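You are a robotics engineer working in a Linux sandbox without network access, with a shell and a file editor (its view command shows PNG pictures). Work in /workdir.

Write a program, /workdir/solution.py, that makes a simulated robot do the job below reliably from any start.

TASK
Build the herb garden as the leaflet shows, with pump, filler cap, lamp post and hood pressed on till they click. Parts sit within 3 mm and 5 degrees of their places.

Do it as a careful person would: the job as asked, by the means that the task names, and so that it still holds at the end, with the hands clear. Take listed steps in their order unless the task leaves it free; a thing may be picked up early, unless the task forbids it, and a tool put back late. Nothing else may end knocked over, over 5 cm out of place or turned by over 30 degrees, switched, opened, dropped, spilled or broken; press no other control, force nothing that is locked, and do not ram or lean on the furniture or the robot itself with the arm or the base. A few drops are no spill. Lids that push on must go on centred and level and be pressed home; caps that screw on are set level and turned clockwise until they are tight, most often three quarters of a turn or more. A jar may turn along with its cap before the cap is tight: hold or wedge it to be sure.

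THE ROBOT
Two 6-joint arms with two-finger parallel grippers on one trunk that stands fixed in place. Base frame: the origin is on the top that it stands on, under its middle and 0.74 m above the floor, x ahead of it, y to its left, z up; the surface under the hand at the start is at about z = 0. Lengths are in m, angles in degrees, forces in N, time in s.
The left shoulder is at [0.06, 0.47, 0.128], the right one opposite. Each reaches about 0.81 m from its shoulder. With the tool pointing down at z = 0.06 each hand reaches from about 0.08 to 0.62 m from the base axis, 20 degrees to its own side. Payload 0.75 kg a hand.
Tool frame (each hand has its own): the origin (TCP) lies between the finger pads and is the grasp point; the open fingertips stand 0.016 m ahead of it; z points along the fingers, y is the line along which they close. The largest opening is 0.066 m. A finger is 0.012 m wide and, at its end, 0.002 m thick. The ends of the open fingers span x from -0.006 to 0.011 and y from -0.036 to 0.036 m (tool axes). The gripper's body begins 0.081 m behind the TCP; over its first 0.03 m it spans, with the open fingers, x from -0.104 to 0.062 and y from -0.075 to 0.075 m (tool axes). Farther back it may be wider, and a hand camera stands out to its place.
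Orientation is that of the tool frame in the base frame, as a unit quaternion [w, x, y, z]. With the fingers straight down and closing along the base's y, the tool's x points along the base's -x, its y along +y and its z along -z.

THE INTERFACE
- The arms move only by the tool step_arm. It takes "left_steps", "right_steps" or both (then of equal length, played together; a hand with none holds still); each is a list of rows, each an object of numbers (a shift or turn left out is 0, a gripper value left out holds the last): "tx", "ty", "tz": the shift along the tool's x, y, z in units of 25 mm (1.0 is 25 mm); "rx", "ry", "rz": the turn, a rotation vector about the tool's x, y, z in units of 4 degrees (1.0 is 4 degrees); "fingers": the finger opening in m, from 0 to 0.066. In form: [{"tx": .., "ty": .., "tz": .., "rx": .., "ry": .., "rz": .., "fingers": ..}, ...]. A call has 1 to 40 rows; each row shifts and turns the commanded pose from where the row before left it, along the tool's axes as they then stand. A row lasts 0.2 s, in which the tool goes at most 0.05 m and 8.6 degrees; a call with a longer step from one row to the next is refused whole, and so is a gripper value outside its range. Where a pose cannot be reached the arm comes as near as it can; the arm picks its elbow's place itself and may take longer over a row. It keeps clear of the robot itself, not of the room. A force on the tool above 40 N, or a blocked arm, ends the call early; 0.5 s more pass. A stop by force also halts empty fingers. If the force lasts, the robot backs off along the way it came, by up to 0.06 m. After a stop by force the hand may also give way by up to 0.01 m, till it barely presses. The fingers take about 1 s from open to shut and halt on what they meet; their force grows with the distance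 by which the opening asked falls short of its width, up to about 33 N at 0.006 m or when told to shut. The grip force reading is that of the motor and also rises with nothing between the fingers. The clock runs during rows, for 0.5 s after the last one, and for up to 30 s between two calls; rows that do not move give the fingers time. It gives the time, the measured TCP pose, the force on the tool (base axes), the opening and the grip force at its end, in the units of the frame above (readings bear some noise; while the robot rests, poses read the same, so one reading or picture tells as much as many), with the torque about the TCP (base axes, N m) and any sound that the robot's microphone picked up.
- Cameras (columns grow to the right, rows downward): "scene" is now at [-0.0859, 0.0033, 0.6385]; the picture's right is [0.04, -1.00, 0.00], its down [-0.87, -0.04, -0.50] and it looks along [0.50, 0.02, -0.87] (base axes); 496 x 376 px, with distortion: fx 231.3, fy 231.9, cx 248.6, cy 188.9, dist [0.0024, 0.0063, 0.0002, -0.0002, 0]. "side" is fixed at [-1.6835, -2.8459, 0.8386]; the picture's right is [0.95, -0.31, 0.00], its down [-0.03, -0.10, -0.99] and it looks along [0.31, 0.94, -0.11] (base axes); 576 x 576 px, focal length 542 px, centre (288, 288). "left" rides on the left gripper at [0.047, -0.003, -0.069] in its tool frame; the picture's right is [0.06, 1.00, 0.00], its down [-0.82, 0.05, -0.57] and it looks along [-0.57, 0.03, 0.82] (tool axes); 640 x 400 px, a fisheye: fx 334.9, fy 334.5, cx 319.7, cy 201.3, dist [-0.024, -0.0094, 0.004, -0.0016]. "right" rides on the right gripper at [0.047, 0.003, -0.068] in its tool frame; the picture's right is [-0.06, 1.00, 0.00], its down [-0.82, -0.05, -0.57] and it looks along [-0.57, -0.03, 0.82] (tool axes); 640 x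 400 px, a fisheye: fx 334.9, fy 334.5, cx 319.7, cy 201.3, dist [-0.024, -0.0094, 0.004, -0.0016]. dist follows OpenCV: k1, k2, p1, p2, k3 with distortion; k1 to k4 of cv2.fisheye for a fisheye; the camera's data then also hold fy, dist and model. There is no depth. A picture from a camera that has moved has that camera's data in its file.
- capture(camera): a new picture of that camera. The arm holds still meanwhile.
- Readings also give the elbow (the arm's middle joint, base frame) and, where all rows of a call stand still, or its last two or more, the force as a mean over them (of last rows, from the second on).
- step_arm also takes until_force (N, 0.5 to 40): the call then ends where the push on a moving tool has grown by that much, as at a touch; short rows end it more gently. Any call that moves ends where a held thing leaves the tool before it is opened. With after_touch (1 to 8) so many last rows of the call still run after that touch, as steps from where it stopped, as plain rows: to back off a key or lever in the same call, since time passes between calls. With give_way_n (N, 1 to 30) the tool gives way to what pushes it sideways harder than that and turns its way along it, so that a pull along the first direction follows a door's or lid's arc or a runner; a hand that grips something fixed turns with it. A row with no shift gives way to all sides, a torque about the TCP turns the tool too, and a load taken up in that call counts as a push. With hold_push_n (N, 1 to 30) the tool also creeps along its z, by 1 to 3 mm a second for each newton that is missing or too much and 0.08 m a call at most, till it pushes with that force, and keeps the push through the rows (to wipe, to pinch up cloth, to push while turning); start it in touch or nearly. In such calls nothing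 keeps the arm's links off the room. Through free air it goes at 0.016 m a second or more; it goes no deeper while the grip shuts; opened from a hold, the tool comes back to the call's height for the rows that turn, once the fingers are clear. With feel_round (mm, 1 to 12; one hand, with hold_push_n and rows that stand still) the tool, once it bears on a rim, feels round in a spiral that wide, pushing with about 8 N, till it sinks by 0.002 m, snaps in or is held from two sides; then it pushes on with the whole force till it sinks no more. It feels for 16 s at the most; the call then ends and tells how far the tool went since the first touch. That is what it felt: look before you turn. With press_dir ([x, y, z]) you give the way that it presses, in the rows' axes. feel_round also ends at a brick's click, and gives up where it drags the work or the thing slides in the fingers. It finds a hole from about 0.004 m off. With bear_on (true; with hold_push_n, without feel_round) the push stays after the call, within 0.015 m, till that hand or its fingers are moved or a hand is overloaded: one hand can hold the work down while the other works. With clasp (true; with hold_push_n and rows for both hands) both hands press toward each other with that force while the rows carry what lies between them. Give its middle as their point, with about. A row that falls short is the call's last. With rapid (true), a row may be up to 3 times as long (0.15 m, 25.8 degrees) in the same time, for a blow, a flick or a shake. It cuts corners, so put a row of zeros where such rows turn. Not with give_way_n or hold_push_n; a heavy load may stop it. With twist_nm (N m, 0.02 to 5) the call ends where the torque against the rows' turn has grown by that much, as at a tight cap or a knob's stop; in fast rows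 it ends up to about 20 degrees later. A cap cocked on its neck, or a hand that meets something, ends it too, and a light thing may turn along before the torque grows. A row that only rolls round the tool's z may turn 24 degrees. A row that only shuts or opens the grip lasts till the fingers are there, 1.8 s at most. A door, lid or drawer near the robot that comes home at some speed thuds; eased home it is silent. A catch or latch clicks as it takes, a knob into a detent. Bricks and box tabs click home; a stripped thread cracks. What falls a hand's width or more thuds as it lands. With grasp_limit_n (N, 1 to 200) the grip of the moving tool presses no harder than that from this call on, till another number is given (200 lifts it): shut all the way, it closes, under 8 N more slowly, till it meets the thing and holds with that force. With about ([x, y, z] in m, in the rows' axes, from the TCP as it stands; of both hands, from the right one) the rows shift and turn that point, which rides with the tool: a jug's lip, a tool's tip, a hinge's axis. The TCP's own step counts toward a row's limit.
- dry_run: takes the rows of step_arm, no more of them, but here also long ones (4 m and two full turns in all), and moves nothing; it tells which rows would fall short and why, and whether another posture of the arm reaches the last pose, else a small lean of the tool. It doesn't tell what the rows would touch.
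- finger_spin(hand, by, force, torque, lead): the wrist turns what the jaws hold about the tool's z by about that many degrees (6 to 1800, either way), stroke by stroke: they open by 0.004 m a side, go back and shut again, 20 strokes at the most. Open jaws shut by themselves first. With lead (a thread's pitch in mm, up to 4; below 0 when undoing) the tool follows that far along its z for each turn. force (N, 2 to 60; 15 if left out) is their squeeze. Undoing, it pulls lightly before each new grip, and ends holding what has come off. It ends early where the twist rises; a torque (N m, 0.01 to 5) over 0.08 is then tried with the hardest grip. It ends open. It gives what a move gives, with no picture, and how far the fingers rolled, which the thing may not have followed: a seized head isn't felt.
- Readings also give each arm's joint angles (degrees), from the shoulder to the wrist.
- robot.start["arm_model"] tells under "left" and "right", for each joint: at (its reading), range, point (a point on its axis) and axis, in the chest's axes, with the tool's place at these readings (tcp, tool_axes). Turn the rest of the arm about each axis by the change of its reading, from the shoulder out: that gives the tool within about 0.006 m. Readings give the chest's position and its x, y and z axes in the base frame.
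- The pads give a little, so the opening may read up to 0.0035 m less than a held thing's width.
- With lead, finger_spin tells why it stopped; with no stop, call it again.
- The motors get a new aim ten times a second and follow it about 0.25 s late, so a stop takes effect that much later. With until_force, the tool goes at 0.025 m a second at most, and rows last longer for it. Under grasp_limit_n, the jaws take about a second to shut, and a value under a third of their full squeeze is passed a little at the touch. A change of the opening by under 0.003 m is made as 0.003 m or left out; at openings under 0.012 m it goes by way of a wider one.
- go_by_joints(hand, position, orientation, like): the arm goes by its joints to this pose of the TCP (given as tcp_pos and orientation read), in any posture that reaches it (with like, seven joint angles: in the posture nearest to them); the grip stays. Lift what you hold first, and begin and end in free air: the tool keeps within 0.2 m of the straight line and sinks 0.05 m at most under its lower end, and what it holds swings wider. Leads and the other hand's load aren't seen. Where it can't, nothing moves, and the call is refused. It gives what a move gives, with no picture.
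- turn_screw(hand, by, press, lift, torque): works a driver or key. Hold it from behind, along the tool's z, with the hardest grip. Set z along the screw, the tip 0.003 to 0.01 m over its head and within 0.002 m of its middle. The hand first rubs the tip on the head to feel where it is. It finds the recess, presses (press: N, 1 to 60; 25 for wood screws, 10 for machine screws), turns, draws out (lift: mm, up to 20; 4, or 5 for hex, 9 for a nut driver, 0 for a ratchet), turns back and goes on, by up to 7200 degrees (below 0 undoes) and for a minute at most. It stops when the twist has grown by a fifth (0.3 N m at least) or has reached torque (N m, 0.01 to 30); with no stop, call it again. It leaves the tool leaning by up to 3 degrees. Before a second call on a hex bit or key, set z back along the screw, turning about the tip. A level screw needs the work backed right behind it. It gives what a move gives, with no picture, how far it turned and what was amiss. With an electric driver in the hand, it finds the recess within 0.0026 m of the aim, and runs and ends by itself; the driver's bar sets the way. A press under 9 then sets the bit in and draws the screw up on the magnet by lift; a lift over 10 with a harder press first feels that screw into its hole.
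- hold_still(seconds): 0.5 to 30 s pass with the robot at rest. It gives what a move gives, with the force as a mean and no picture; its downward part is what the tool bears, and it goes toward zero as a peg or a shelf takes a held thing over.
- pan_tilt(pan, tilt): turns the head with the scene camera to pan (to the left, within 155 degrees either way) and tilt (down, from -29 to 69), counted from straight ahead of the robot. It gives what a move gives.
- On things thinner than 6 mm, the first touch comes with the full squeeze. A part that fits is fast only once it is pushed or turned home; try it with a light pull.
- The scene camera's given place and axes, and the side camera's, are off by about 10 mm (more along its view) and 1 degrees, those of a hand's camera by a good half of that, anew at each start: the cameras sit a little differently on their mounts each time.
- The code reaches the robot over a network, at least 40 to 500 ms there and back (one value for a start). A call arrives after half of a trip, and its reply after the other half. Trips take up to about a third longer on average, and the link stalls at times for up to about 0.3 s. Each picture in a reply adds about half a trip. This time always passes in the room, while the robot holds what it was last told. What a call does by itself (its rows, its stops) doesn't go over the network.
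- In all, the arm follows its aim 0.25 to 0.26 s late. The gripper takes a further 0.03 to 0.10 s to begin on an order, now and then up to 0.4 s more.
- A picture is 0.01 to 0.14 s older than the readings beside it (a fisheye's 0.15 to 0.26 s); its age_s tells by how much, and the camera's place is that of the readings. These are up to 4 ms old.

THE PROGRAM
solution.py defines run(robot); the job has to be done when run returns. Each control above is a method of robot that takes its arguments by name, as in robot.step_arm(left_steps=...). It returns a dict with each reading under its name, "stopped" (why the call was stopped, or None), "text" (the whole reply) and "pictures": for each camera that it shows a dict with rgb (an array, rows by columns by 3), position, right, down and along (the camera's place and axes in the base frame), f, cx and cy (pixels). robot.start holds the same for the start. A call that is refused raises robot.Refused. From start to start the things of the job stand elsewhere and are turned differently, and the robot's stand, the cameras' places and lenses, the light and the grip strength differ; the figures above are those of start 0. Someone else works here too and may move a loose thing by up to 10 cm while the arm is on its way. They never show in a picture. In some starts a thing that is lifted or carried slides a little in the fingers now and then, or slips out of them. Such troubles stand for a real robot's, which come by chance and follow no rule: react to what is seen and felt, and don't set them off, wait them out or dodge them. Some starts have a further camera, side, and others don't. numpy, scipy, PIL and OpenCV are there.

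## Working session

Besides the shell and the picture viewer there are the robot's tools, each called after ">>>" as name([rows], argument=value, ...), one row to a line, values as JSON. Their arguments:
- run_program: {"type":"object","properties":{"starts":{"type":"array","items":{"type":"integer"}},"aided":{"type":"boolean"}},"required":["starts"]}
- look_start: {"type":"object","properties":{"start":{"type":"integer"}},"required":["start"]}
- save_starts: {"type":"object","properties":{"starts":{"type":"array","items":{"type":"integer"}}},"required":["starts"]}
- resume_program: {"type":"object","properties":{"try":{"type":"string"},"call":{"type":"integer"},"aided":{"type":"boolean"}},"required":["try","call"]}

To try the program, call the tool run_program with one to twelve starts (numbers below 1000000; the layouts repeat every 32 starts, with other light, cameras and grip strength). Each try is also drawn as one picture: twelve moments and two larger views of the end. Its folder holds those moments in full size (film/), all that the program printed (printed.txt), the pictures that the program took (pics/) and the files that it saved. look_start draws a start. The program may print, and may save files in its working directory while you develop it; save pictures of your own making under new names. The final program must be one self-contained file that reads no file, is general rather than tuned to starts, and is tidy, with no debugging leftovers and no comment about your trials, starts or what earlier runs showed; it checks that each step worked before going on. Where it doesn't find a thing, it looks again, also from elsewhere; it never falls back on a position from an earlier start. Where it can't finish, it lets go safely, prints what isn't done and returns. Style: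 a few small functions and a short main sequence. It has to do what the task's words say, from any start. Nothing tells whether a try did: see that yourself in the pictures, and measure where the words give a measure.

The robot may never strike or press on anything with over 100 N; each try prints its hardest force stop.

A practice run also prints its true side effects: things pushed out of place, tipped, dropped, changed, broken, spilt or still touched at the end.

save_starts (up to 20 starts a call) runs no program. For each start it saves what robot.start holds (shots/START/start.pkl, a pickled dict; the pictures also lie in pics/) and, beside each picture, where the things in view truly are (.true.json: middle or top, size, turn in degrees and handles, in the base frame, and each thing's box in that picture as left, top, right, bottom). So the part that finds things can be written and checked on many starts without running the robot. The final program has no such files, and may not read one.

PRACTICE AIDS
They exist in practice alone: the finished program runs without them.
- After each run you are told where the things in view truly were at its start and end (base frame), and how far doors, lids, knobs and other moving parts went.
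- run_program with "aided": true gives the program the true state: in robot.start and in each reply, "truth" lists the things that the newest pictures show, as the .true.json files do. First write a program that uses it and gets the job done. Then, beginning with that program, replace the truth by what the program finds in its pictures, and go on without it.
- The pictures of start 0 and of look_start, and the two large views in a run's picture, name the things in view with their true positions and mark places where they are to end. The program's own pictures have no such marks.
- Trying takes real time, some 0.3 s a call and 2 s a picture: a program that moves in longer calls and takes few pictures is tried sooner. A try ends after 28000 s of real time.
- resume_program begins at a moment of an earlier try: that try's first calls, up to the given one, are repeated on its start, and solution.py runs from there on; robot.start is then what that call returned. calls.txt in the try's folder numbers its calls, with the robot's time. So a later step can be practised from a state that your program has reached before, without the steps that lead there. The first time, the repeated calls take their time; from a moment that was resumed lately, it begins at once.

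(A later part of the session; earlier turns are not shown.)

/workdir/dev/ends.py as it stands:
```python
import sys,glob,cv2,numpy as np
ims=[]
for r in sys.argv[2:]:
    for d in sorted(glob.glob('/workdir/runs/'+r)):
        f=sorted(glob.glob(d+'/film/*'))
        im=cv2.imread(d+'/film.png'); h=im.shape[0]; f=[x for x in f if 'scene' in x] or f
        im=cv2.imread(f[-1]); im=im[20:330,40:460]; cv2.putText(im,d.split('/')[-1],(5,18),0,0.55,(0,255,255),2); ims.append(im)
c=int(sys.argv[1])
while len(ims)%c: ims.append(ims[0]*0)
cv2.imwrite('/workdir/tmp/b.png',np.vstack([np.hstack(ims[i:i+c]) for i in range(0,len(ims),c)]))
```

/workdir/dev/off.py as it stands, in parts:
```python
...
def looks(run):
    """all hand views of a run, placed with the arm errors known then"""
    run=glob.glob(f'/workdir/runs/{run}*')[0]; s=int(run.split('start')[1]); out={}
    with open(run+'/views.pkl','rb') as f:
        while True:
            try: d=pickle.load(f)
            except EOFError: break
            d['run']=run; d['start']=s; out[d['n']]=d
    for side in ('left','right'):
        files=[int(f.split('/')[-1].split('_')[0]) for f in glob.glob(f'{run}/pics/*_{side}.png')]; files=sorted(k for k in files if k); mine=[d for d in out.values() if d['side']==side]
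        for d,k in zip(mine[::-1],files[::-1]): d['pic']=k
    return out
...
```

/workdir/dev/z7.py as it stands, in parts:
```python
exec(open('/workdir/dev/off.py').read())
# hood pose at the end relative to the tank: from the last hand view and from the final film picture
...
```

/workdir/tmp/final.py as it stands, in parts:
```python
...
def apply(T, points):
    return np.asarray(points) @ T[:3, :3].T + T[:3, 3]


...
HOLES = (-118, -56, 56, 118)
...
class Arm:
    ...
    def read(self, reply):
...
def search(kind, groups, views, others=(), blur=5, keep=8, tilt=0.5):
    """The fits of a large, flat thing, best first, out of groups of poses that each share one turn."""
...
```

>>> run_program(starts=[175,176,178,179,180,181,182,183,184,185,186,187])

```text
start 175: the program ran to its end; ended at 1195 s after 625 calls; force stops 0; side effects: none; picture: runs/028_start175/film.png
truly, at the start (base frame, m): level float middle [0.411, 0.299, 0.06], turned -90.0 degrees; pot deck middle [0.44, -0.001, 0.033], turned -90.0 degrees; net pot middle [0.209, 0.402, 0.042], turned 6.0 degrees; seed plug middle [0.311, 0.231, 0.045], turned -80.0 degrees; seedling dome middle [0.223, -0.211, 0.036], turned -90.0 degrees; net pot middle [0.224, 0.291, 0.042], turned 82.0 degrees; seed plug middle [0.337, 0.374, 0.045], turned 26.0 degrees; seedling dome middle [0.305, -0.211, 0.036], turned -90.0 degrees; net pot middle [0.383, 0.231, 0.042], turned 9.0 degrees; seed plug middle [0.453, 0.193, 0.045], turned -38.0 degrees; seedling dome middle [0.394, -0.204, 0.036], turned -68.0 degrees; net pot middle [0.427, 0.357, 0.042], turned -22.0 degrees; seed plug middle [0.357, 0.464, 0.013], turned -163.0 degrees; seedling dome middle [0.469, -0.211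, 0.036], turned -90.0 degrees; water pump middle [0.504, 0.402, 0.031], turned 42.0 degrees; filler cap middle [0.481, 0.278, 0.023], turned 21.0 degrees
truly, at the end (base frame, m): level float middle [0.213, -0.001, 0.066], turned -58.0 degrees; pot deck middle [0.255, -0.002, 0.1], turned -90.0 degrees; net pot middle [0.255, 0.116, 0.081], turned 24.0 degrees; seed plug middle [0.257, -0.118, 0.088], turned -17.0 degrees; seedling dome middle [0.255, 0.116, 0.115], turned -97.0 degrees; net pot middle [0.255, -0.057, 0.081], turned -180.0 degrees; seed plug middle [0.256, 0.053, 0.088], turned -109.0 degrees; seedling dome middle [0.255, 0.053, 0.115], turned -157.0 degrees; net pot middle [0.256, -0.119, 0.081], turned 52.0 degrees; seed plug middle [0.255, -0.056, 0.088], turned -34.0 degrees; seedling dome middle [0.255, -0.056, 0.115], turned 54.0 degrees; net pot middle [0.255, 0.053, 0.081], turned -107.0 degrees; seed plug middle [0.254, 0.115, 0.088], turned 164.0 degrees; seedling dome middle [0.256, -0.119, 0.115], turned -85.0 degrees; filler cap middle [0.255, -0.002, 0.113], turned 151.0 degrees; lamp post middle [0.332, -0.001, 0.191], turned 91.0 degrees
Trying again: the right arm did not arrive (stopped in row 6 (right hand): the held thing left the tool; the commanded pose is now the measured one)
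Trying again: the hood is not to be seen where it was
The herb garden is built.

start 176: the program ran to its end; ended at 1059 s after 565 calls; force stops 0; side effects: none; picture: runs/028_start176/film.png
truly, at the start (base frame, m): level float middle [0.411, 0.299, 0.06], turned -90.0 degrees; pot deck middle [0.44, -0.001, 0.033], turned -90.0 degrees; net pot middle [0.211, 0.211, 0.042], turned 124.0 degrees; seed plug middle [0.339, 0.349, 0.045], turned -26.0 degrees; seedling dome middle [0.223, -0.211, 0.036], turned -90.0 degrees; net pot middle [0.196, 0.29, 0.042], turned 119.0 degrees; seed plug middle [0.286, 0.356, 0.045], turned 8.0 degrees; seedling dome middle [0.305, -0.211, 0.036], turned -90.0 degrees; net pot middle [0.309, 0.203, 0.042], turned 132.0 degrees; seed plug middle [0.358, 0.291, 0.045], turned 151.0 degrees; seedling dome middle [0.387, -0.211, 0.036], turned -90.0 degrees; net pot middle [0.31, 0.418, 0.042], turned -21.0 degrees; seed plug middle [0.237, 0.384, 0.045], turned -138.0 degrees; seedling dome middle [0.469, -0.211, 0.036], turned -90.0 degrees; water pump middle [0.472, 0.317, 0.031], turned -14.0 degrees; filler cap middle [0.391, 0.22, 0.023], turned -172.0 degrees
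truly, at the end (base frame, m): pot deck middle [0.256, 0.0, 0.1], turned -90.0 degrees; net pot middle [0.256, -0.057, 0.081], turned 152.0 degrees; seed plug middle [0.256, 0.055, 0.088], turned -136.0 degrees; seedling dome middle [0.256, 0.118, 0.115], turned -118.0 degrees; net pot middle [0.255, 0.056, 0.081], turned -135.0 degrees; seed plug middle [0.256, -0.057, 0.088], turned 147.0 degrees; seedling dome middle [0.255, 0.056, 0.115], turned -141.0 degrees; net pot middle [0.256, -0.118, 0.081], turned 166.0 degrees; seed plug middle [0.256, -0.118, 0.088], turned 3.0 degrees; seedling dome middle [0.255, -0.057, 0.115], turned -1.0 degrees; net pot middle [0.256, 0.118, 0.081], turned -142.0 degrees; seed plug middle [0.256, 0.119, 0.088], turned -80.0 degrees; seedling dome middle [0.256, -0.118, 0.115], turned -27.0 degrees; water pump middle [0.271, -0.001, 0.045], turned 90.0 degrees; filler cap middle [0.256, 0.0, 0.113], turned -128.0 degrees; lamp post middle [0.332, -0.001, 0.191], turned 90.0 degrees
Trying again: the pump is not to be seen where it was
The herb garden is built.

start 178: the program ran to its end; ended at 1426 s after 620 calls; force stops 0; side effects: none; picture: runs/028_start178/film.png
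truly, at the start (base frame, m): level float middle [0.411, 0.299, 0.06], turned -90.0 degrees; pot deck middle [0.44, -0.001, 0.033], turned -90.0 degrees; net pot middle [0.252, 0.201, 0.042], turned 78.0 degrees; seed plug middle [0.271, 0.375, 0.045], turned 140.0 degrees; seedling dome middle [0.223, -0.211, 0.036], turned -90.0 degrees; net pot middle [0.204, 0.283, 0.042], turned -103.0 degrees; seed plug middle [0.425, 0.347, 0.045], turned 116.0 degrees; seedling dome middle [0.32, -0.198, 0.036], turned 178.0 degrees; net pot middle [0.334, 0.229, 0.042], turned 10.0 degrees; seed plug middle [0.49, 0.421, 0.045], turned 158.0 degrees; seedling dome middle [0.387, -0.211, 0.036], turned -90.0 degrees; net pot middle [0.298, 0.296, 0.042], turned -86.0 degrees; seed plug middle [0.372, 0.32, 0.045], turned -84.0 degrees; seedling dome middle [0.469, -0.211, 0.036], turned -90.0 degrees; water pump middle [0.327, 0.376, 0.031], turned -90.0 degrees; filler cap middle [0.49, 0.33, 0.023], turned 111.0 degrees
truly, at the end (base frame, m): pot deck middle [0.255, 0.0, 0.1], turned -90.0 degrees; net pot middle [0.256, -0.119, 0.081], turned 82.0 degrees; seed plug middle [0.255, -0.056, 0.088], turned -138.0 degrees; seedling dome middle [0.255, 0.056, 0.115], turned -136.0 degrees; net pot middle [0.255, 0.056, 0.081], turned -176.0 degrees; seed plug middle [0.254, 0.056, 0.088], turned 124.0 degrees; seedling dome middle [0.257, 0.118, 0.115], turned 112.0 degrees; net pot middle [0.255, -0.056, 0.081], turned 33.0 degrees; seed plug middle [0.256, 0.117, 0.088], turned 69.0 degrees; seedling dome middle [0.256, -0.057, 0.115], turned 65.0 degrees; net pot middle [0.256, 0.118, 0.081], turned -26.0 degrees; seed plug middle [0.255, -0.118, 0.088], turned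 150.0 degrees; seedling dome middle [0.256, -0.119, 0.115], turned -52.0 degrees; filler cap middle [0.255, 0.0, 0.113], turned -91.0 degrees; lamp post middle [0.332, -0.001, 0.191], turned 90.0 degrees; lamp hood middle [0.287, -0.001, 0.31], turned -90.0 degrees
Trying again: the deck did not come along
Trying again: out of reach
The herb garden is built.

start 179: the program ran to its end; ended at 1224 s after 615 calls; force stops 0; side effects: none; picture: runs/028_start179/film.png
truly, at the start (base frame, m): level float middle [0.411, 0.299, 0.06], turned -90.0 degrees; pot deck middle [0.44, -0.001, 0.033], turned -90.0 degrees; net pot middle [0.143, 0.213, 0.019], turned 86.0 degrees; seed plug middle [0.483, 0.211, 0.045], turned -86.0 degrees; seedling dome middle [0.169, -0.216, 0.03], turned -110.0 degrees; net pot middle [0.32, 0.296, 0.042], turned -27.0 degrees; seed plug middle [0.302, 0.462, 0.013], turned -15.0 degrees; seedling dome middle [0.305, -0.211, 0.036], turned -90.0 degrees; net pot middle [0.284, 0.217, 0.042], turned -179.0 degrees; seed plug middle [0.223, 0.472, 0.013], turned 10.0 degrees; seedling dome middle [0.387, -0.211, 0.036], turned -90.0 degrees; net pot middle [0.39, 0.25, 0.042], turned -5.0 degrees; seed plug middle [0.426, 0.463, 0.013], turned -16.0 degrees; seedling dome middle [0.469, -0.211, 0.036], turned -90.0 degrees; water pump middle [0.503, 0.353, 0.031], turned -8.0 degrees; filler cap middle [0.47, 0.281, 0.023], turned -61.0 degrees
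truly, at the end (base frame, m): level float middle [0.213, -0.001, 0.066], turned -120.0 degrees; pot deck middle [0.255, -0.001, 0.1], turned -90.0 degrees; net pot middle [0.256, 0.118, 0.081], turned 124.0 degrees; seed plug middle [0.255, -0.118, 0.088], turned -76.0 degrees; seedling dome middle [0.256, -0.118, 0.115], turned 126.0 degrees; net pot middle [0.256, 0.055, 0.081], turned -30.0 degrees; seed plug middle [0.256, 0.055, 0.088], turned 174.0 degrees; seedling dome middle [0.256, 0.118, 0.115], turned -142.0 degrees; net pot middle [0.255, -0.119, 0.081], turned -136.0 degrees; seed plug middle [0.256, -0.057, 0.088], turned 180.0 degrees; seedling dome middle [0.256, 0.055, 0.115], turned -9.0 degrees; net pot middle [0.257, -0.057, 0.081], turned -18.0 degrees; seed plug middle [0.256, 0.118, 0.088], turned 61.0 degrees; seedling dome middle [0.257, -0.056, 0.115], turned -32.0 degrees; water pump middle [0.271, 0.0, 0.045], turned 91.0 degrees; filler cap middle [0.255, -0.001, 0.113], turned 75.0 degrees
The herb garden is built.

start 180: the program ran to its end; ended at 1359 s after 596 calls; force stops 0; side effects: none; picture: runs/028_start180/film.png
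truly, at the start (base frame, m): level float middle [0.411, 0.299, 0.06], turned -90.0 degrees; pot deck middle [0.44, -0.001, 0.033], turned -90.0 degrees; net pot middle [0.245, 0.373, 0.042], turned 85.0 degrees; seed plug middle [0.23, 0.298, 0.045], turned 73.0 degrees; seedling dome middle [0.19, -0.206, 0.036], turned 60.0 degrees; net pot middle [0.31, 0.456, 0.019], turned -8.0 degrees; seed plug middle [0.45, 0.28, 0.045], turned -82.0 degrees; seedling dome middle [0.305, -0.211, 0.036], turned -90.0 degrees; net pot middle [0.33, 0.248, 0.042], turned -38.0 degrees; seed plug middle [0.256, 0.208, 0.045], turned 102.0 degrees; seedling dome middle [0.387, -0.211, 0.036], turned -90.0 degrees; net pot middle [0.505, 0.342, 0.042], turned -33.0 degrees; seed plug middle [0.421, 0.409, 0.045], turned 104.0 degrees; seedling dome middle [0.523, -0.276, 0.03], turned 172.0 degrees; water pump middle [0.491, 0.417, 0.031], turned -5.0 degrees; filler cap middle [0.179, 0.387, 0.019], turned 88.0 degrees
truly, at the end (base frame, m): level float middle [0.213, -0.001, 0.066], turned -56.0 degrees; pot deck middle [0.255, -0.001, 0.1], turned -90.0 degrees; net pot middle [0.255, -0.057, 0.081], turned 128.0 degrees; seed plug middle [0.256, -0.057, 0.088], turned -90.0 degrees; seedling dome middle [0.255, 0.117, 0.115], turned 16.0 degrees; net pot middle [0.255, 0.117, 0.081], turned 75.0 degrees; seed plug middle [0.255, 0.055, 0.088], turned -169.0 degrees; seedling dome middle [0.255, 0.055, 0.115], turned -143.0 degrees; net pot middle [0.255, -0.118, 0.081], turned 26.0 degrees; seed plug middle [0.255, -0.118, 0.088], turned 155.0 degrees; seedling dome middle [0.255, -0.057, 0.115], turned -63.0 degrees; net pot middle [0.255, 0.055, 0.081], turned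 -103.0 degrees; seed plug middle [0.254, 0.116, 0.088], turned 104.0 degrees; seedling dome middle [0.256, -0.118, 0.115], turned -81.0 degrees; filler cap middle [0.255, -0.001, 0.113], turned 149.0 degrees; lamp post middle [0.332, -0.001, 0.191], turned 90.0 degrees
The herb garden is built.

start 181: the program ran to its end; ended at 1117 s after 541 calls; force stops 0; side effects: none; picture: runs/028_start181/film.png
truly, at the start (base frame, m): level float middle [0.411, 0.299, 0.06], turned -90.0 degrees; pot deck middle [0.44, -0.001, 0.033], turned -90.0 degrees; net pot middle [0.287, 0.456, 0.019], turned 2.0 degrees; seed plug middle [0.473, 0.315, 0.045], turned 9.0 degrees; seedling dome middle [0.223, -0.211, 0.036], turned -90.0 degrees; net pot middle [0.217, 0.321, 0.042], turned -104.0 degrees; seed plug middle [0.47, 0.255, 0.045], turned 174.0 degrees; seedling dome middle [0.305, -0.211, 0.036], turned -90.0 degrees; net pot middle [0.305, 0.234, 0.042], turned -2.0 degrees; seed plug middle [0.476, 0.425, 0.045], turned 16.0 degrees; seedling dome middle [0.387, -0.211, 0.036], turned -90.0 degrees; net pot middle [0.39, 0.234, 0.042], turned 145.0 degrees; seed plug middle [0.473, 0.197, 0.045], turned -175.0 degrees; seedling dome middle [0.484, -0.221, 0.036], turned 6.0 degrees; water pump middle [0.392, 0.48, 0.023], turned -8.0 degrees; filler cap middle [0.359, 0.371, 0.023], turned -143.0 degrees
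truly, at the end (base frame, m): level float middle [0.213, -0.001, 0.066], turned -59.0 degrees; pot deck middle [0.255, -0.002, 0.1], turned -90.0 degrees; net pot middle [0.256, 0.116, 0.081], turned 118.0 degrees; seed plug middle [0.255, 0.055, 0.088], turned -114.0 degrees; seedling dome middle [0.256, 0.117, 0.115], turned -117.0 degrees; net pot middle [0.255, 0.055, 0.081], turned 4.0 degrees; seed plug middle [0.256, -0.058, 0.088], turned -132.0 degrees; seedling dome middle [0.256, 0.055, 0.115], turned -166.0 degrees; net pot middle [0.255, -0.119, 0.081], turned 75.0 degrees; seed plug middle [0.255, 0.117, 0.088], turned -28.0 degrees; seedling dome middle [0.256, -0.057, 0.115], turned -66.0 degrees; net pot middle [0.256, -0.057, 0.081], turned -165.0 degrees; seed plug middle [0.256, -0.118, 0.088], turned 31.0 degrees; seedling dome middle [0.256, -0.119, 0.115], turned 46.0 degrees; filler cap middle [0.255, -0.002, 0.113], turned 11.0 degrees; lamp post middle [0.332, -0.001, 0.191], turned 90.0 degrees
Trying again: the pot is not to be seen where it was
The herb garden is built.

start 182: the program ran to its end; ended at 1111 s after 567 calls; force stops 0; side effects: none; picture: runs/028_start182/film.png
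truly, at the start (base frame, m): level float middle [0.411, 0.299, 0.06], turned -90.0 degrees; pot deck middle [0.44, -0.001, 0.033], turned -90.0 degrees; net pot middle [0.244, 0.423, 0.042], turned -127.0 degrees; seed plug middle [0.31, 0.375, 0.045], turned -27.0 degrees; seedling dome middle [0.199, -0.215, 0.036], turned -96.0 degrees; net pot middle [0.19, 0.275, 0.042], turned 101.0 degrees; seed plug middle [0.497, 0.228, 0.045], turned 101.0 degrees; seedling dome middle [0.305, -0.211, 0.036], turned -90.0 degrees; net pot middle [0.321, 0.219, 0.042], turned -90.0 degrees; seed plug middle [0.41, 0.354, 0.045], turned 125.0 degrees; seedling dome middle [0.387, -0.211, 0.036], turned -90.0 degrees; net pot middle [0.343, 0.307, 0.042], turned -56.0 degrees; seed plug middle [0.268, 0.297, 0.045], turned 11.0 degrees; seedling dome middle [0.469, -0.211, 0.036], turned -90.0 degrees; water pump middle [0.426, 0.194, 0.031], turned -21.0 degrees; filler cap middle [0.494, 0.313, 0.023], turned -132.0 degrees
truly, at the end (base frame, m): level float middle [0.213, -0.002, 0.066], turned -51.0 degrees; pot deck middle [0.255, -0.001, 0.1], turned -90.0 degrees; net pot middle [0.255, 0.118, 0.081], turned 121.0 degrees; seed plug middle [0.256, 0.055, 0.088], turned -109.0 degrees; seedling dome middle [0.256, 0.055, 0.115], turned -109.0 degrees; net pot middle [0.256, -0.057, 0.081], turned -84.0 degrees; seed plug middle [0.257, -0.057, 0.088], turned 127.0 degrees; seedling dome middle [0.255, 0.118, 0.115], turned -157.0 degrees; net pot middle [0.255, -0.119, 0.081], turned -30.0 degrees; seed plug middle [0.255, 0.119, 0.088], turned 44.0 degrees; seedling dome middle [0.257, -0.057, 0.115], turned 81.0 degrees; net pot middle [0.256, 0.055, 0.081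], turned -100.0 degrees; seed plug middle [0.256, -0.119, 0.088], turned 78.0 degrees; seedling dome middle [0.256, -0.12, 0.115], turned -19.0 degrees; water pump middle [0.271, -0.001, 0.045], turned 90.0 degrees; filler cap middle [0.255, -0.001, 0.113], turned -174.0 degrees
The herb garden is built.

start 183: the program ran to its end; ended at 1339 s after 605 calls; force stops 0; side effects: none; picture: runs/028_start183/film.png
truly, at the start (base frame, m): level float middle [0.411, 0.299, 0.06], turned -90.0 degrees; pot deck middle [0.44, -0.001, 0.033], turned -90.0 degrees; net pot middle [0.197, 0.232, 0.042], turned 84.0 degrees; seed plug middle [0.394, 0.46, 0.013], turned 169.0 degrees; seedling dome middle [0.223, -0.211, 0.036], turned -90.0 degrees; net pot middle [0.236, 0.299, 0.042], turned -90.0 degrees; seed plug middle [0.141, 0.29, 0.013], turned 90.0 degrees; seedling dome middle [0.305, -0.211, 0.036], turned -90.0 degrees; net pot middle [0.604, 0.317, 0.026], turned 83.0 degrees; seed plug middle [0.35, 0.354, 0.045], turned 173.0 degrees; seedling dome middle [0.387, -0.211, 0.036], turned -90.0 degrees; net pot middle [0.321, 0.299, 0.042], turned -90.0 degrees; seed plug middle [0.427, 0.352, 0.045], turned 134.0 degrees; seedling dome middle [0.469, -0.211, 0.036], turned -90.0 degrees; water pump middle [0.508, 0.391, 0.031], turned 72.0 degrees; filler cap middle [0.273, 0.234, 0.023], turned 122.0 degrees
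truly, at the end (base frame, m): level float middle [0.212, 0.0, 0.066], turned -79.0 degrees; pot deck middle [0.256, 0.0, 0.1], turned -90.0 degrees; net pot middle [0.256, -0.118, 0.081], turned 149.0 degrees; seed plug middle [0.254, 0.117, 0.088], turned 91.0 degrees; seedling dome middle [0.255, 0.117, 0.115], turned -131.0 degrees; net pot middle [0.257, -0.057, 0.081], turned 21.0 degrees; seed plug middle [0.255, 0.055, 0.088], turned -106.0 degrees; seedling dome middle [0.255, 0.055, 0.115], turned -139.0 degrees; net pot middle [0.255, 0.117, 0.081], turned 63.0 degrees; seed plug middle [0.255, -0.117, 0.088], turned 23.0 degrees; seedling dome middle [0.257, -0.058, 0.115], turned 84.0 degrees; net pot middle [0.255, 0.055, 0.081], turned 153.0 degrees; seed plug middle [0.256, -0.057, 0.088], turned -176.0 degrees; seedling dome middle [0.256, -0.119, 0.115], turned -52.0 degrees; filler cap middle [0.256, 0.0, 0.113], turned -179.0 degrees; lamp post middle [0.331, 0.0, 0.191], turned 90.0 degrees
Trying again: the pump is not to be seen where it was
The herb garden is built.

start 184: the program ran to its end; ended at 1170 s after 629 calls; force stops 0; side effects: none; picture: runs/028_start184/film.png
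truly, at the start (base frame, m): level float middle [0.411, 0.299, 0.06], turned -90.0 degrees; pot deck middle [0.44, -0.001, 0.033], turned -90.0 degrees; net pot middle [0.236, 0.219, 0.042], turned -90.0 degrees; seed plug middle [0.232, 0.361, 0.045], turned 133.0 degrees; seedling dome middle [0.223, -0.211, 0.036], turned -90.0 degrees; net pot middle [0.355, 0.214, 0.042], turned -44.0 degrees; seed plug middle [0.332, 0.462, 0.013], turned 3.0 degrees; seedling dome middle [0.305, -0.211, 0.036], turned -90.0 degrees; net pot middle [0.456, 0.223, 0.042], turned -117.0 degrees; seed plug middle [0.206, 0.284, 0.045], turned -140.0 degrees; seedling dome middle [0.387, -0.211, 0.036], turned -90.0 degrees; net pot middle [0.3, 0.375, 0.042], turned 160.0 degrees; seed plug middle [0.256, 0.472, 0.013], turned -164.0 degrees; seedling dome middle [0.481, -0.207, 0.036], turned -8.0 degrees; water pump middle [0.424, 0.375, 0.031], turned -67.0 degrees; filler cap middle [0.479, 0.297, 0.023], turned 156.0 degrees
truly, at the end (base frame, m): level float middle [0.213, 0.0, 0.066], turned -70.0 degrees; pot deck middle [0.255, 0.0, 0.1], turned -90.0 degrees; net pot middle [0.256, -0.118, 0.081], turned -1.0 degrees; seed plug middle [0.255, -0.056, 0.088], turned -72.0 degrees; seedling dome middle [0.256, 0.117, 0.115], turned -87.0 degrees; net pot middle [0.255, -0.057, 0.081], turned 20.0 degrees; seed plug middle [0.256, 0.055, 0.088], turned 63.0 degrees; seedling dome middle [0.256, 0.055, 0.115], turned -132.0 degrees; net pot middle [0.255, 0.055, 0.081], turned 151.0 degrees; seed plug middle [0.256, -0.119, 0.088], turned 28.0 degrees; seedling dome middle [0.255, -0.057, 0.115], turned -69.0 degrees; net pot middle [0.256, 0.117, 0.081], turned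 106.0 degrees; seed plug middle [0.257, 0.117, 0.088], turned 31.0 degrees; seedling dome middle [0.256, -0.119, 0.115], turned 59.0 degrees; water pump middle [0.271, -0.001, 0.045], turned -90.0 degrees; filler cap middle [0.255, 0.0, 0.113], turned 90.0 degrees
Trying again: the pot is not to be seen where it was
The herb garden is built.

start 185: the program ran to its end; ended at 1149 s after 587 calls; force stops 0; side effects: none; picture: runs/028_start185/film.png
truly, at the start (base frame, m): level float middle [0.411, 0.299, 0.06], turned -90.0 degrees; pot deck middle [0.44, -0.001, 0.033], turned -90.0 degrees; net pot middle [0.257, 0.24, 0.042], turned -86.0 degrees; seed plug middle [0.429, 0.407, 0.045], turned 57.0 degrees; seedling dome middle [0.223, -0.211, 0.036], turned -90.0 degrees; net pot middle [0.216, 0.311, 0.042], turned -121.0 degrees; seed plug middle [0.367, 0.377, 0.045], turned 8.0 degrees; seedling dome middle [0.296, -0.204, 0.036], turned -70.0 degrees; net pot middle [0.321, 0.219, 0.042], turned -90.0 degrees; seed plug middle [0.492, 0.374, 0.045], turned 108.0 degrees; seedling dome middle [0.387, -0.211, 0.036], turned -90.0 degrees; net pot middle [0.49, 0.261, 0.042], turned 164.0 degrees; seed plug middle [0.37, 0.426, 0.045], turned 117.0 degrees; seedling dome middle [0.469, -0.211, 0.036], turned -90.0 degrees; water pump middle [0.304, 0.372, 0.031], turned 88.0 degrees; filler cap middle [0.399, 0.237, 0.023], turned -65.0 degrees
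truly, at the end (base frame, m): level float middle [0.213, -0.001, 0.066], turned -56.0 degrees; pot deck middle [0.257, 0.0, 0.1], turned -90.0 degrees; net pot middle [0.257, -0.057, 0.081], turned 86.0 degrees; seed plug middle [0.255, 0.117, 0.088], turned -46.0 degrees; seedling dome middle [0.256, 0.057, 0.115], turned -105.0 degrees; net pot middle [0.256, 0.056, 0.081], turned -14.0 degrees; seed plug middle [0.257, -0.119, 0.088], turned -147.0 degrees; seedling dome middle [0.256, 0.118, 0.115], turned -150.0 degrees; net pot middle [0.258, -0.118, 0.081], turned -11.0 degrees; seed plug middle [0.256, -0.056, 0.088], turned 85.0 degrees; seedling dome middle [0.256, -0.058, 0.115], turned 8.0 degrees; net pot middle [0.256, 0.117, 0.081], turned 112.0 degrees; seed plug middle [0.256, 0.055, 0.088], turned 84.0 degrees; seedling dome middle [0.257, -0.119, 0.115], turned -52.0 degrees; filler cap middle [0.257, 0.0, 0.113], turned 79.0 degrees; lamp post middle [0.332, -0.001, 0.191], turned 90.0 degrees
The herb garden is built.

start 186: the program ran to its end; ended at 1162 s after 640 calls; force stops 0; side effects: none; picture: runs/028_start186/film.png
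truly, at the start (base frame, m): level float middle [0.411, 0.299, 0.06], turned -90.0 degrees; pot deck middle [0.44, -0.001, 0.033], turned -90.0 degrees; net pot middle [0.202, 0.2, 0.042], turned -98.0 degrees; seed plug middle [0.358, 0.462, 0.013], turned -1.0 degrees; seedling dome middle [0.233, -0.223, 0.036], turned -91.0 degrees; net pot middle [0.093, 0.285, 0.026], turned -7.0 degrees; seed plug middle [0.261, 0.4, 0.045], turned -31.0 degrees; seedling dome middle [0.305, -0.211, 0.036], turned -90.0 degrees; net pot middle [0.331, 0.215, 0.042], turned 125.0 degrees; seed plug middle [0.433, 0.416, 0.045], turned 149.0 degrees; seedling dome middle [0.387, -0.211, 0.036], turned -90.0 degrees; net pot middle [0.315, 0.315, 0.042], turned -84.0 degrees; seed plug middle [0.459, 0.34, 0.045], turned 137.0 degrees; seedling dome middle [0.469, -0.211, 0.036], turned -90.0 degrees; water pump middle [0.2, 0.354, 0.031], turned -126.0 degrees; filler cap middle [0.482, 0.244, 0.023], turned -17.0 degrees
truly, at the end (base frame, m): pot deck middle [0.256, -0.001, 0.1], turned -90.0 degrees; net pot middle [0.255, -0.119, 0.081], turned -56.0 degrees; seed plug middle [0.255, 0.116, 0.088], turned -105.0 degrees; seedling dome middle [0.255, 0.055, 0.115], turned -105.0 degrees; net pot middle [0.255, 0.116, 0.081], turned -30.0 degrees; seed plug middle [0.256, -0.057, 0.088], turned 115.0 degrees; seedling dome middle [0.255, 0.117, 0.115], turned -156.0 degrees; net pot middle [0.255, -0.057, 0.081], turned 176.0 degrees; seed plug middle [0.256, 0.054, 0.088], turned -11.0 degrees; seedling dome middle [0.256, -0.057, 0.115], turned -32.0 degrees; net pot middle [0.256, 0.055, 0.081], turned -136.0 degrees; seed plug middle [0.255, -0.118, 0.088],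 turned 163.0 degrees; seedling dome middle [0.256, -0.119, 0.115], turned -51.0 degrees; filler cap middle [0.256, -0.001, 0.113], turned 98.0 degrees; lamp post middle [0.332, 0.0, 0.191], turned 90.0 degrees; lamp hood middle [0.287, -0.001, 0.31], turned -90.0 degrees
The herb garden is built.

start 187: the program ran to its end; ended at 1166 s after 600 calls; force stops 0; side effects: none; picture: runs/028_start187/film.png
truly, at the start (base frame, m): level float middle [0.411, 0.299, 0.06], turned -90.0 degrees; pot deck middle [0.44, -0.001, 0.033], turned -90.0 degrees; net pot middle [0.236, 0.219, 0.042], turned -90.0 degrees; seed plug middle [0.453, 0.428, 0.045], turned -168.0 degrees; seedling dome middle [0.223, -0.211, 0.036], turned -90.0 degrees; net pot middle [0.286, 0.388, 0.042], turned -177.0 degrees; seed plug middle [0.542, 0.343, 0.013], turned 92.0 degrees; seedling dome middle [0.305, -0.211, 0.036], turned -90.0 degrees; net pot middle [0.28, 0.325, 0.042], turned 88.0 degrees; seed plug middle [0.504, 0.402, 0.045], turned 19.0 degrees; seedling dome middle [0.387, -0.211, 0.036], turned -90.0 degrees; net pot middle [0.19, 0.298, 0.042], turned -14.0 degrees; seed plug middle [0.386, 0.37, 0.045], turned 178.0 degrees; seedling dome middle [0.469, -0.211, 0.036], turned -90.0 degrees; water pump middle [0.411, 0.191, 0.031], turned -162.0 degrees; filler cap middle [0.349, 0.221, 0.023], turned -148.0 degrees
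truly, at the end (base frame, m): level float middle [0.213, -0.001, 0.066], turned -63.0 degrees; pot deck middle [0.256, 0.0, 0.1], turned -90.0 degrees; net pot middle [0.255, -0.119, 0.081], turned -26.0 degrees; seed plug middle [0.258, 0.057, 0.088], turned 61.0 degrees; seedling dome middle [0.256, 0.116, 0.115], turned -160.0 degrees; net pot middle [0.256, 0.117, 0.081], turned 105.0 degrees; seed plug middle [0.257, 0.117, 0.088], turned -30.0 degrees; seedling dome middle [0.257, 0.056, 0.115], turned -117.0 degrees; net pot middle [0.257, 0.056, 0.081], turned 95.0 degrees; seed plug middle [0.256, -0.055, 0.088], turned -42.0 degrees; seedling dome middle [0.256, -0.055, 0.115], turned 175.0 degrees; net pot middle [0.255, -0.056, 0.081], turned 130.0 degrees; seed plug middle [0.255, -0.118, 0.088], turned -117.0 degrees; seedling dome middle [0.255, -0.119, 0.115], turned 71.0 degrees; filler cap middle [0.256, 0.0, 0.113], turned 20.0 degrees; lamp post middle [0.332, -0.001, 0.191], turned 90.0 degrees
Trying again: the pump is not to be seen where it was
The herb garden is built.
```

```bash
cd /workdir; python dev/ends.py 4 '028_*'; awk '/===== plug/{n++} n==2' runs/027_start164/log.txt | head -30 | cut -c1-170; awk '/===== pot/{n++} n==2' runs/027_start164/log.txt | head -30 | cut -c1-170;  awk '/===== dome/{n++} n==2' runs/027_start164/log.txt | head -30 | cut -c1-170
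```

```text
 343  672.4 ===== plug -56 drop 0.0 from [223.05 399.93  45.14] tilt 1.4 left 4.76 leans 10.7 12.04
 345  680.0 see plug 0.83 106 [ 0.07 -0.21 -1.27]
 348  684.9 lower 11.36 [ 0.27  0.54 11.78] [ 0.2 -0.7  1.2] None
 349  686.5 lower 0.0 [-1.42 -0.85  0.18] [0.5 0.5 2.9] None
 351  689.7 gripped 27.4 28.4 [-0.19 -0.2   0.47]
 354  698.1 load plug 0.64 85 [-1.5   0.03  0.88  0.19  0.57 -0.01]
 354  698.1 base deck 0.75 48 [-0.31  0.   -0.06  0.01  0.   -0.14]
 357  703.2 above [ 0.45 -1.67 50.31]
 358  703.2 load plug 0.64 85 [-0.4   0.03  0.34  0.15  0.32 -0.03]
 358  703.2 base deck 0.81 48 [-0.32  0.11 -0.2   0.02  0.   -0.05]
 359  705.1 above [-0.24  0.28 47.65]
 360  706.7 lower 5.83 [0.12 0.61 5.03] [ 2.1 -6.6  2.5] None
 361  708.3 lower 0.0 [-0.06  0.79  0.45] [ 0.2 -0.7  0.9] None
 362  710.1 lower 24.3 [-0.13  0.92 22.29] [ 0.6 -0.9  1.2] None
 363  711.7 lower 12.15 [0.16 1.81 8.33] [ 0.1 -2.6  1. ] None
 364  713.4 lower 0.0 [-0.93  1.16 -1.56] [ 0.7 -0.4  1.2] None
 367  716.8 see plug 0.89 70 [-1.63  3.03 -0.33]
 367  716.8 off seat plug 3.44 -0.33 0.84 False
 367  716.8 CHECKPOINT s9
 249  514.0 ===== pot -56 drop 0.0 from [323.16 208.9   40.79] tilt 0.96 left 2.48 leans 11.13 11.97
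 251  520.4 see pot 0.82 119 [-0.01  0.05  0.77]
 253  524.0 lower 10.97 [-1.09 -0.54 11.15] [-0.2 -1.   1.5] None
 254  525.6 lower 0.0 [-0.7  -0.21  0.94] [ 0.3 -0.3  0.5] None
 255  527.5 gripped 45.1 47.0 [-1.14 -0.59 -0.11]
 258  534.8 load pot 0.77 106 [-0.46  0.11  1.05  0.36 -0.52 -0.05]
 258  534.8 base deck 0.82 65 [ 0.14 -1.04  0.18 -0.01 -0.02  0.04]
 260  538.0 above [-0.46 -0.29 42.83]
 261  538.0 load pot 0.81 106 [-0.    0.02 -0.19  0.12  0.04 -0.13]
 261  538.0 base deck 0.93 71 [-0.13  0.12 -0.29  0.01 -0.   -0.02]
 262  539.4 above [-0.34 -0.22 44.01]
 263  541.0 lower 6.5 [1.29 0.45 5.84] [ 2.6 -5.9  0.7] None
 264  542.7 lower 0.0 [ 0.48 -0.6   0.94] [ 2.3 -5.6  0.5] None
 265  544.3 lower 21.29 [ 0.31 -0.33 21.69] [ 1.3 -7.4  1.4] None
 266  545.9 lower 10.65 [ 0.84  0.17 12.79] [ 1.  -2.5  0.2] None
 267  547.7 lower 0.0 [ 0.51 -1.07  1.26] [-0.4 -0.6  1.7] None
 270  551.1 see pot 0.78 94 [ 0.35 -0.69 -0.41]
 270  551.1 off seat pot 0.77 -0.41 0.9 False
 270  551.1 CHECKPOINT s5
 439  846.5 ===== dome 56 drop 0.0 from [ 304.2  -221.4    35.96] tilt 0.59 right 1.32 leans 12.22 12.08
 441  852.3 see dome 0.9 168 [-0.45 -0.23  0.59]
 444  857.1 lower 10.82 [ 0.37  1.   10.19] [1.  0.2 2.1] None
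 445  858.8 lower 0.0 [0.72 0.09 1.27] [-0.1  1.1  1.3] None
 446  861.0 gripped 51.8 54.0 [ 0.23 -0.53 -0.35]
 449  868.3 load dome 0.79 124 [ 0.04 -0.01 -0.26 -0.06 -0.12 -1.17]
 449  868.3 base deck 0.93 41 [-0.27 -0.08 -0.11 -0.01  0.    0.17]
 451  871.7 above [-0.54 -0.16 25.  ]
 452  871.7 load dome 0.88 123 [-0.08 -0.04  0.11 -0.1   0.   -0.49]
 452  871.7 base deck 0.89 37 [ 0.88  0.    0.5   0.01 -0.02  0.1 ]
 453  873.1 above [ 0.09  0.24 25.49]
 454  874.7 lower 6.75 [ 0.27 -0.09  6.66] [-0.6 -0.2  1.1] None
 455  876.3 lower 0.0 [0.4  1.42 1.76] [0.4 1.2 1.7] None
 456  878.1 lower 0.0 [1.26 1.19 4.85] [1.6 4.3 1.6] None
 459  881.5 see dome 0.97 157 [ 1.19  0.95 -0.31]
 459  881.5 off seat dome 1.52 -0.31 0.16 False
 459  881.5 CHECKPOINT s13
```

View /workdir/tmp/b.png

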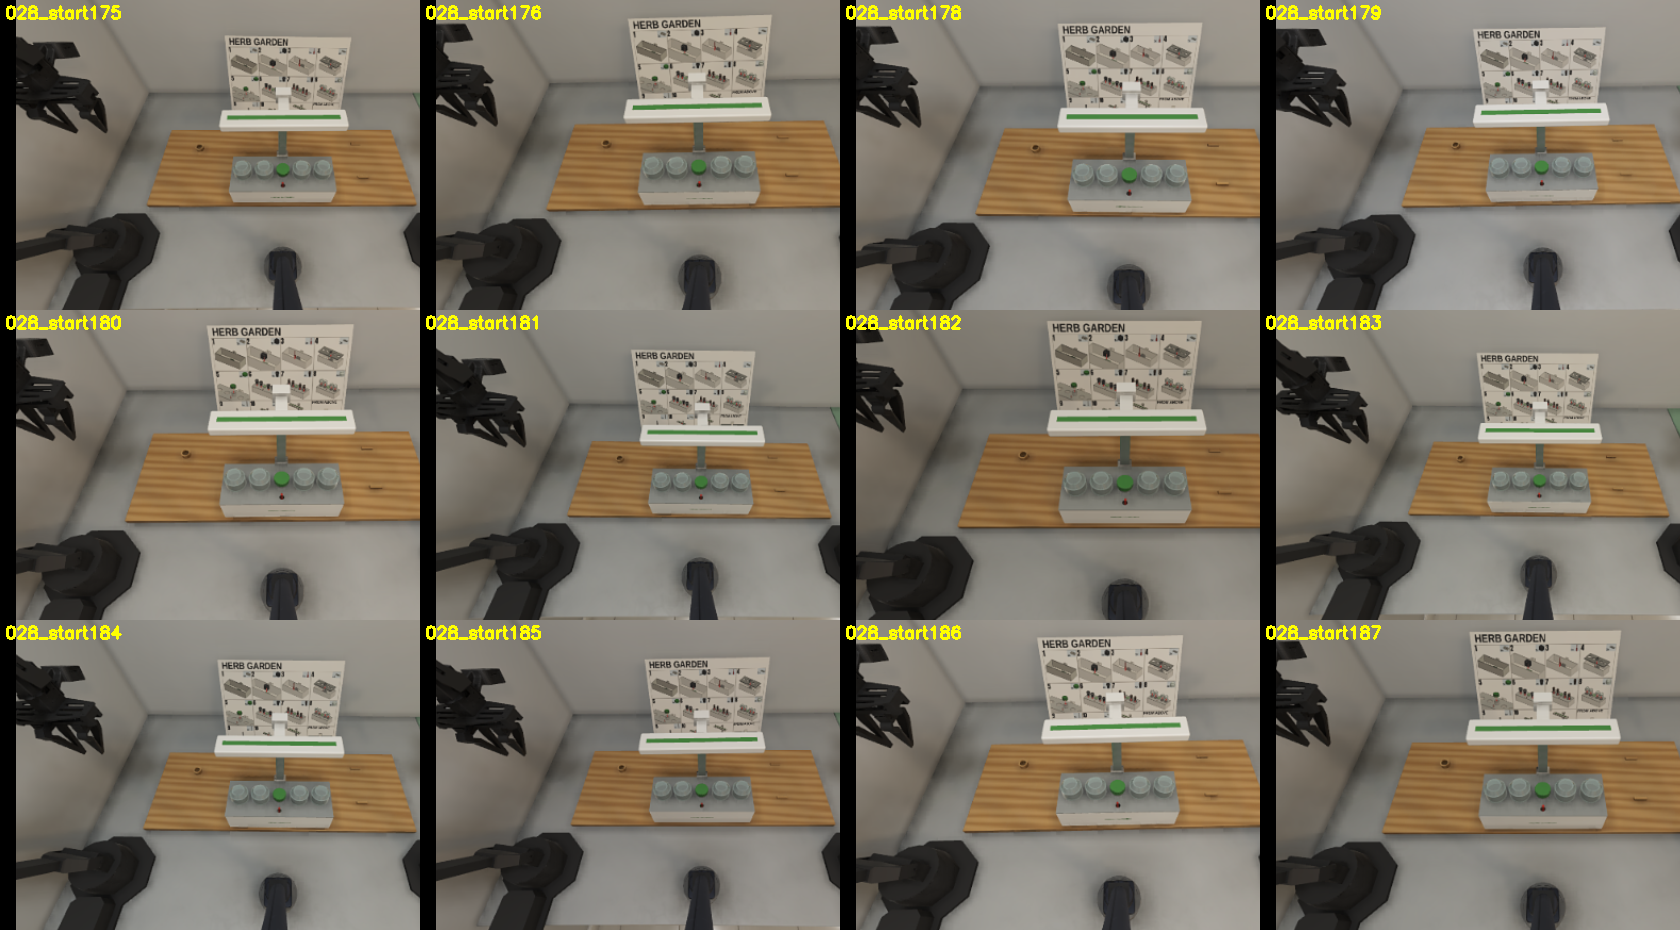

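```bash
cd /workdir; cat > dev/z9.py <<'EOF'
exec(open('/workdir/dev/off.py').read())
R={}
for pat in sys.argv[1:]:
 for run in sorted(glob.glob('/workdir/runs/'+pat)):
    name=run.split('/')[-1]; txt=open(run+'/log.txt').read()
    if 'DONE' not in txt: continue
    L=looks(name); s=int(run.split('start')[1]); tank=np.array([.2557,-.0008+(.05 if s%32 in(7,10) else 0)])
    def truth_at(n,kind,h):
        for m in sorted(L):
            if m>=n:
                for t in L[m]['truth'] or []:
                    r=(np.array(t['centre'][:2])-tank)*1000-[0,h]
                    if t['name']==kind and np.hypot(*r)<8 and t['centre'][2]>.07: return r
    for seg in txt.split('=====')[1:]:
        w=seg.split(); kind=w[0]
        if kind not in('plug','pot','dome'): continue
        h=int(w[1]); first=seg.split('CHECKPOINT')[0]
        if 'TROUBLE' in first or 'off seat' not in first: continue
        vec=lambda p:[np.array(m.split(),float) for m in re.findall(p,first)]
        lo=vec(r'lower [\d.]+ \[([^\]]*)\]'); se=vec(r'see \w+ [\d.]+ \d+ \[([^\]]*)\]'); n=int(re.findall(r'\n *(\d+) +[\d.]+ see',first)[-1])
        nm={'plug':'seed plug','pot':'net pot','dome':'seedling dome'}[kind]
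        t=truth_at(n,nm,h); te=truth_at(max(L)-3,nm,h); dk=truth_at(n,'pot deck',0); pot=truth_at(n,'net pot',h)
        if t is None or dk is None or pot is None: continue
        d=L[max(k for k in L if k<n)]; 
        believed=[T for k,T in d['things'] if k=='deck'][0]; b=(apply(believed,[0,h/1000,0])[:2]-tank)*1000-[0,h]
        tilt=float(re.search(r'tilt ([\d.]+)',first).group(1)); lean=float(first.split('\n')[0].split()[-1])
        R.setdefault(kind,[]).append([*t,*lo[-1][:3],*se[-1][:2],*dk,*pot,*b,*(te if te is not None else t),h,s,tilt,lean,w[w.index('tilt')+2]=='left'])
pickle.dump(R,open('/workdir/tmp/z9.pkl','wb'))
for kind,a in R.items():
    a=np.array(a,float); print(kind,len(a),'mean',a[:,:2].mean(0),'sd',a[:,:2].std(0),'| miss mean',a[:,2:5].mean(0),'sd',a[:,2:5].std(0),'| see sd',a[:,5:7].std(0),'later moved sd',(a[:,13:15]-a[:,:2]).std(0),'deck belief err',(a[:,11:13]-a[:,7:9]).mean(0),(a[:,11:13]-a[:,7:9]).std(0))
    for label,cols in(('miss',[2]),('see',[5]),('deck',[7]),('miss deck',[2,7]),('miss deck beliefdeck',[2,7,11]),('miss pot',[2,9]),('miss see deck',[2,5,7])):
        X_=np.vstack([a[:,[c+k for c in cols]]-a[:,[c+k for c in cols]].mean(0) for k in(0,1)]); y=np.r_[a[:,0]-a[:,0].mean(),a[:,1]-a[:,1].mean()]
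        c=np.linalg.lstsq(X_,y,rcond=None)[0]; print('   ',label,c,'resid %.2f'%(y-X_@c).std())
    for h in HOLES: print('   hole',h,a[a[:,15]==h,:2].mean(0),a[a[:,15]==h,:2].std(0),'miss',a[a[:,15]==h,2:5].mean(0))
EOF
python dev/z9.py '025_*' '027_*'
```

```text
pot 92 mean [ 0.23 -0.12] sd [0.7  0.86] | miss mean [ 0.06 -0.27  0.46] sd [0.56 0.67 1.19] | see sd [0.59 0.81] later moved sd [0.88 0.96] deck belief err [ 1.08 -0.38] [11.44  7.46]
    miss [0.68] resid 0.67
    see [0.85] resid 0.51
    deck [0.51] resid 0.70
    miss deck [0.72 0.55] resid 0.54
    miss deck beliefdeck [0.72 0.55 0.  ] resid 0.54
    miss pot [0. 1.] resid 0.00
    miss see deck [0.29 0.62 0.41] resid 0.42
   hole -118 [0.08 0.02] [0.51 0.88] miss [ 0.12 -0.44  0.7 ]
   hole -56 [ 0.13 -0.16] [0.56 0.81] miss [ 0.01 -0.36  0.69]
   hole 56 [ 0.21 -0.2 ] [0.58 0.93] miss [ 0.1  -0.12  0.16]
   hole 118 [ 0.52 -0.16] [0.98 0.81] miss [ 0.01 -0.16  0.28]
plug 92 mean [0.14 0.06] sd [0.95 1.  ] | miss mean [ 0.12 -0.13  0.41] sd [0.63 0.8  1.4 ] | see sd [0.96 1.1 ] later moved sd [0.97 0.75] deck belief err [ 1.23 -1.03] [11.5   7.55]
    miss [0.59] resid 0.88
    see [0.68] resid 0.67
    deck [0.55] resid 0.87
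    miss deck [0.58 0.54] resid 0.76
    miss deck beliefdeck [ 0.59  0.53 -0.01] resid 0.76
    miss pot [0.41 0.66] resid 0.63
    miss see deck [0.27 0.53 0.37] resid 0.59
   hole -118 [-0.27  0.45] [0.77 0.87] miss [-0.04  0.04  0.25]
   hole -56 [ 0.34 -0.07] [1.04 1.26] miss [ 0.25 -0.46  0.97]
   hole 56 [ 0.17 -0.29] [0.95 0.72] miss [ 0.26 -0.14  0.51]
   hole 118 [0.3  0.15] [0.88 0.91] miss [-0.    0.02 -0.11]
dome 92 mean [ 0.37 -0.33] sd [0.75 0.71] | miss mean [0.06 0.09 0.5 ] sd [0.63 0.68 0.92] | see sd [0.64 0.56] later moved sd [0.2 0.1] deck belief err [ 1.24 -0.76] [11.54  7.44]
    miss [0.85] resid 0.47
    see [0.99] resid 0.43
    deck [0.23] resid 0.71
    miss deck [0.85 0.21] resid 0.44
    miss deck beliefdeck [0.85 0.22 0.  ] resid 0.43
    miss pot [0.63 0.41] resid 0.40
    miss see deck [0.3  0.69 0.21] resid 0.39
   hole -118 [ 0.26 -0.46] [0.75 0.67] miss [-0.13 -0.07  0.11]
   hole -56 [ 0.3  -0.55] [0.66 0.7 ] miss [-0.03 -0.05  0.34]
   hole 56 [ 0.52 -0.2 ] [0.78 0.78] miss [0.22 0.17 0.84]
   hole 118 [ 0.39 -0.11] [0.78 0.58] miss [0.17 0.31 0.71]
```

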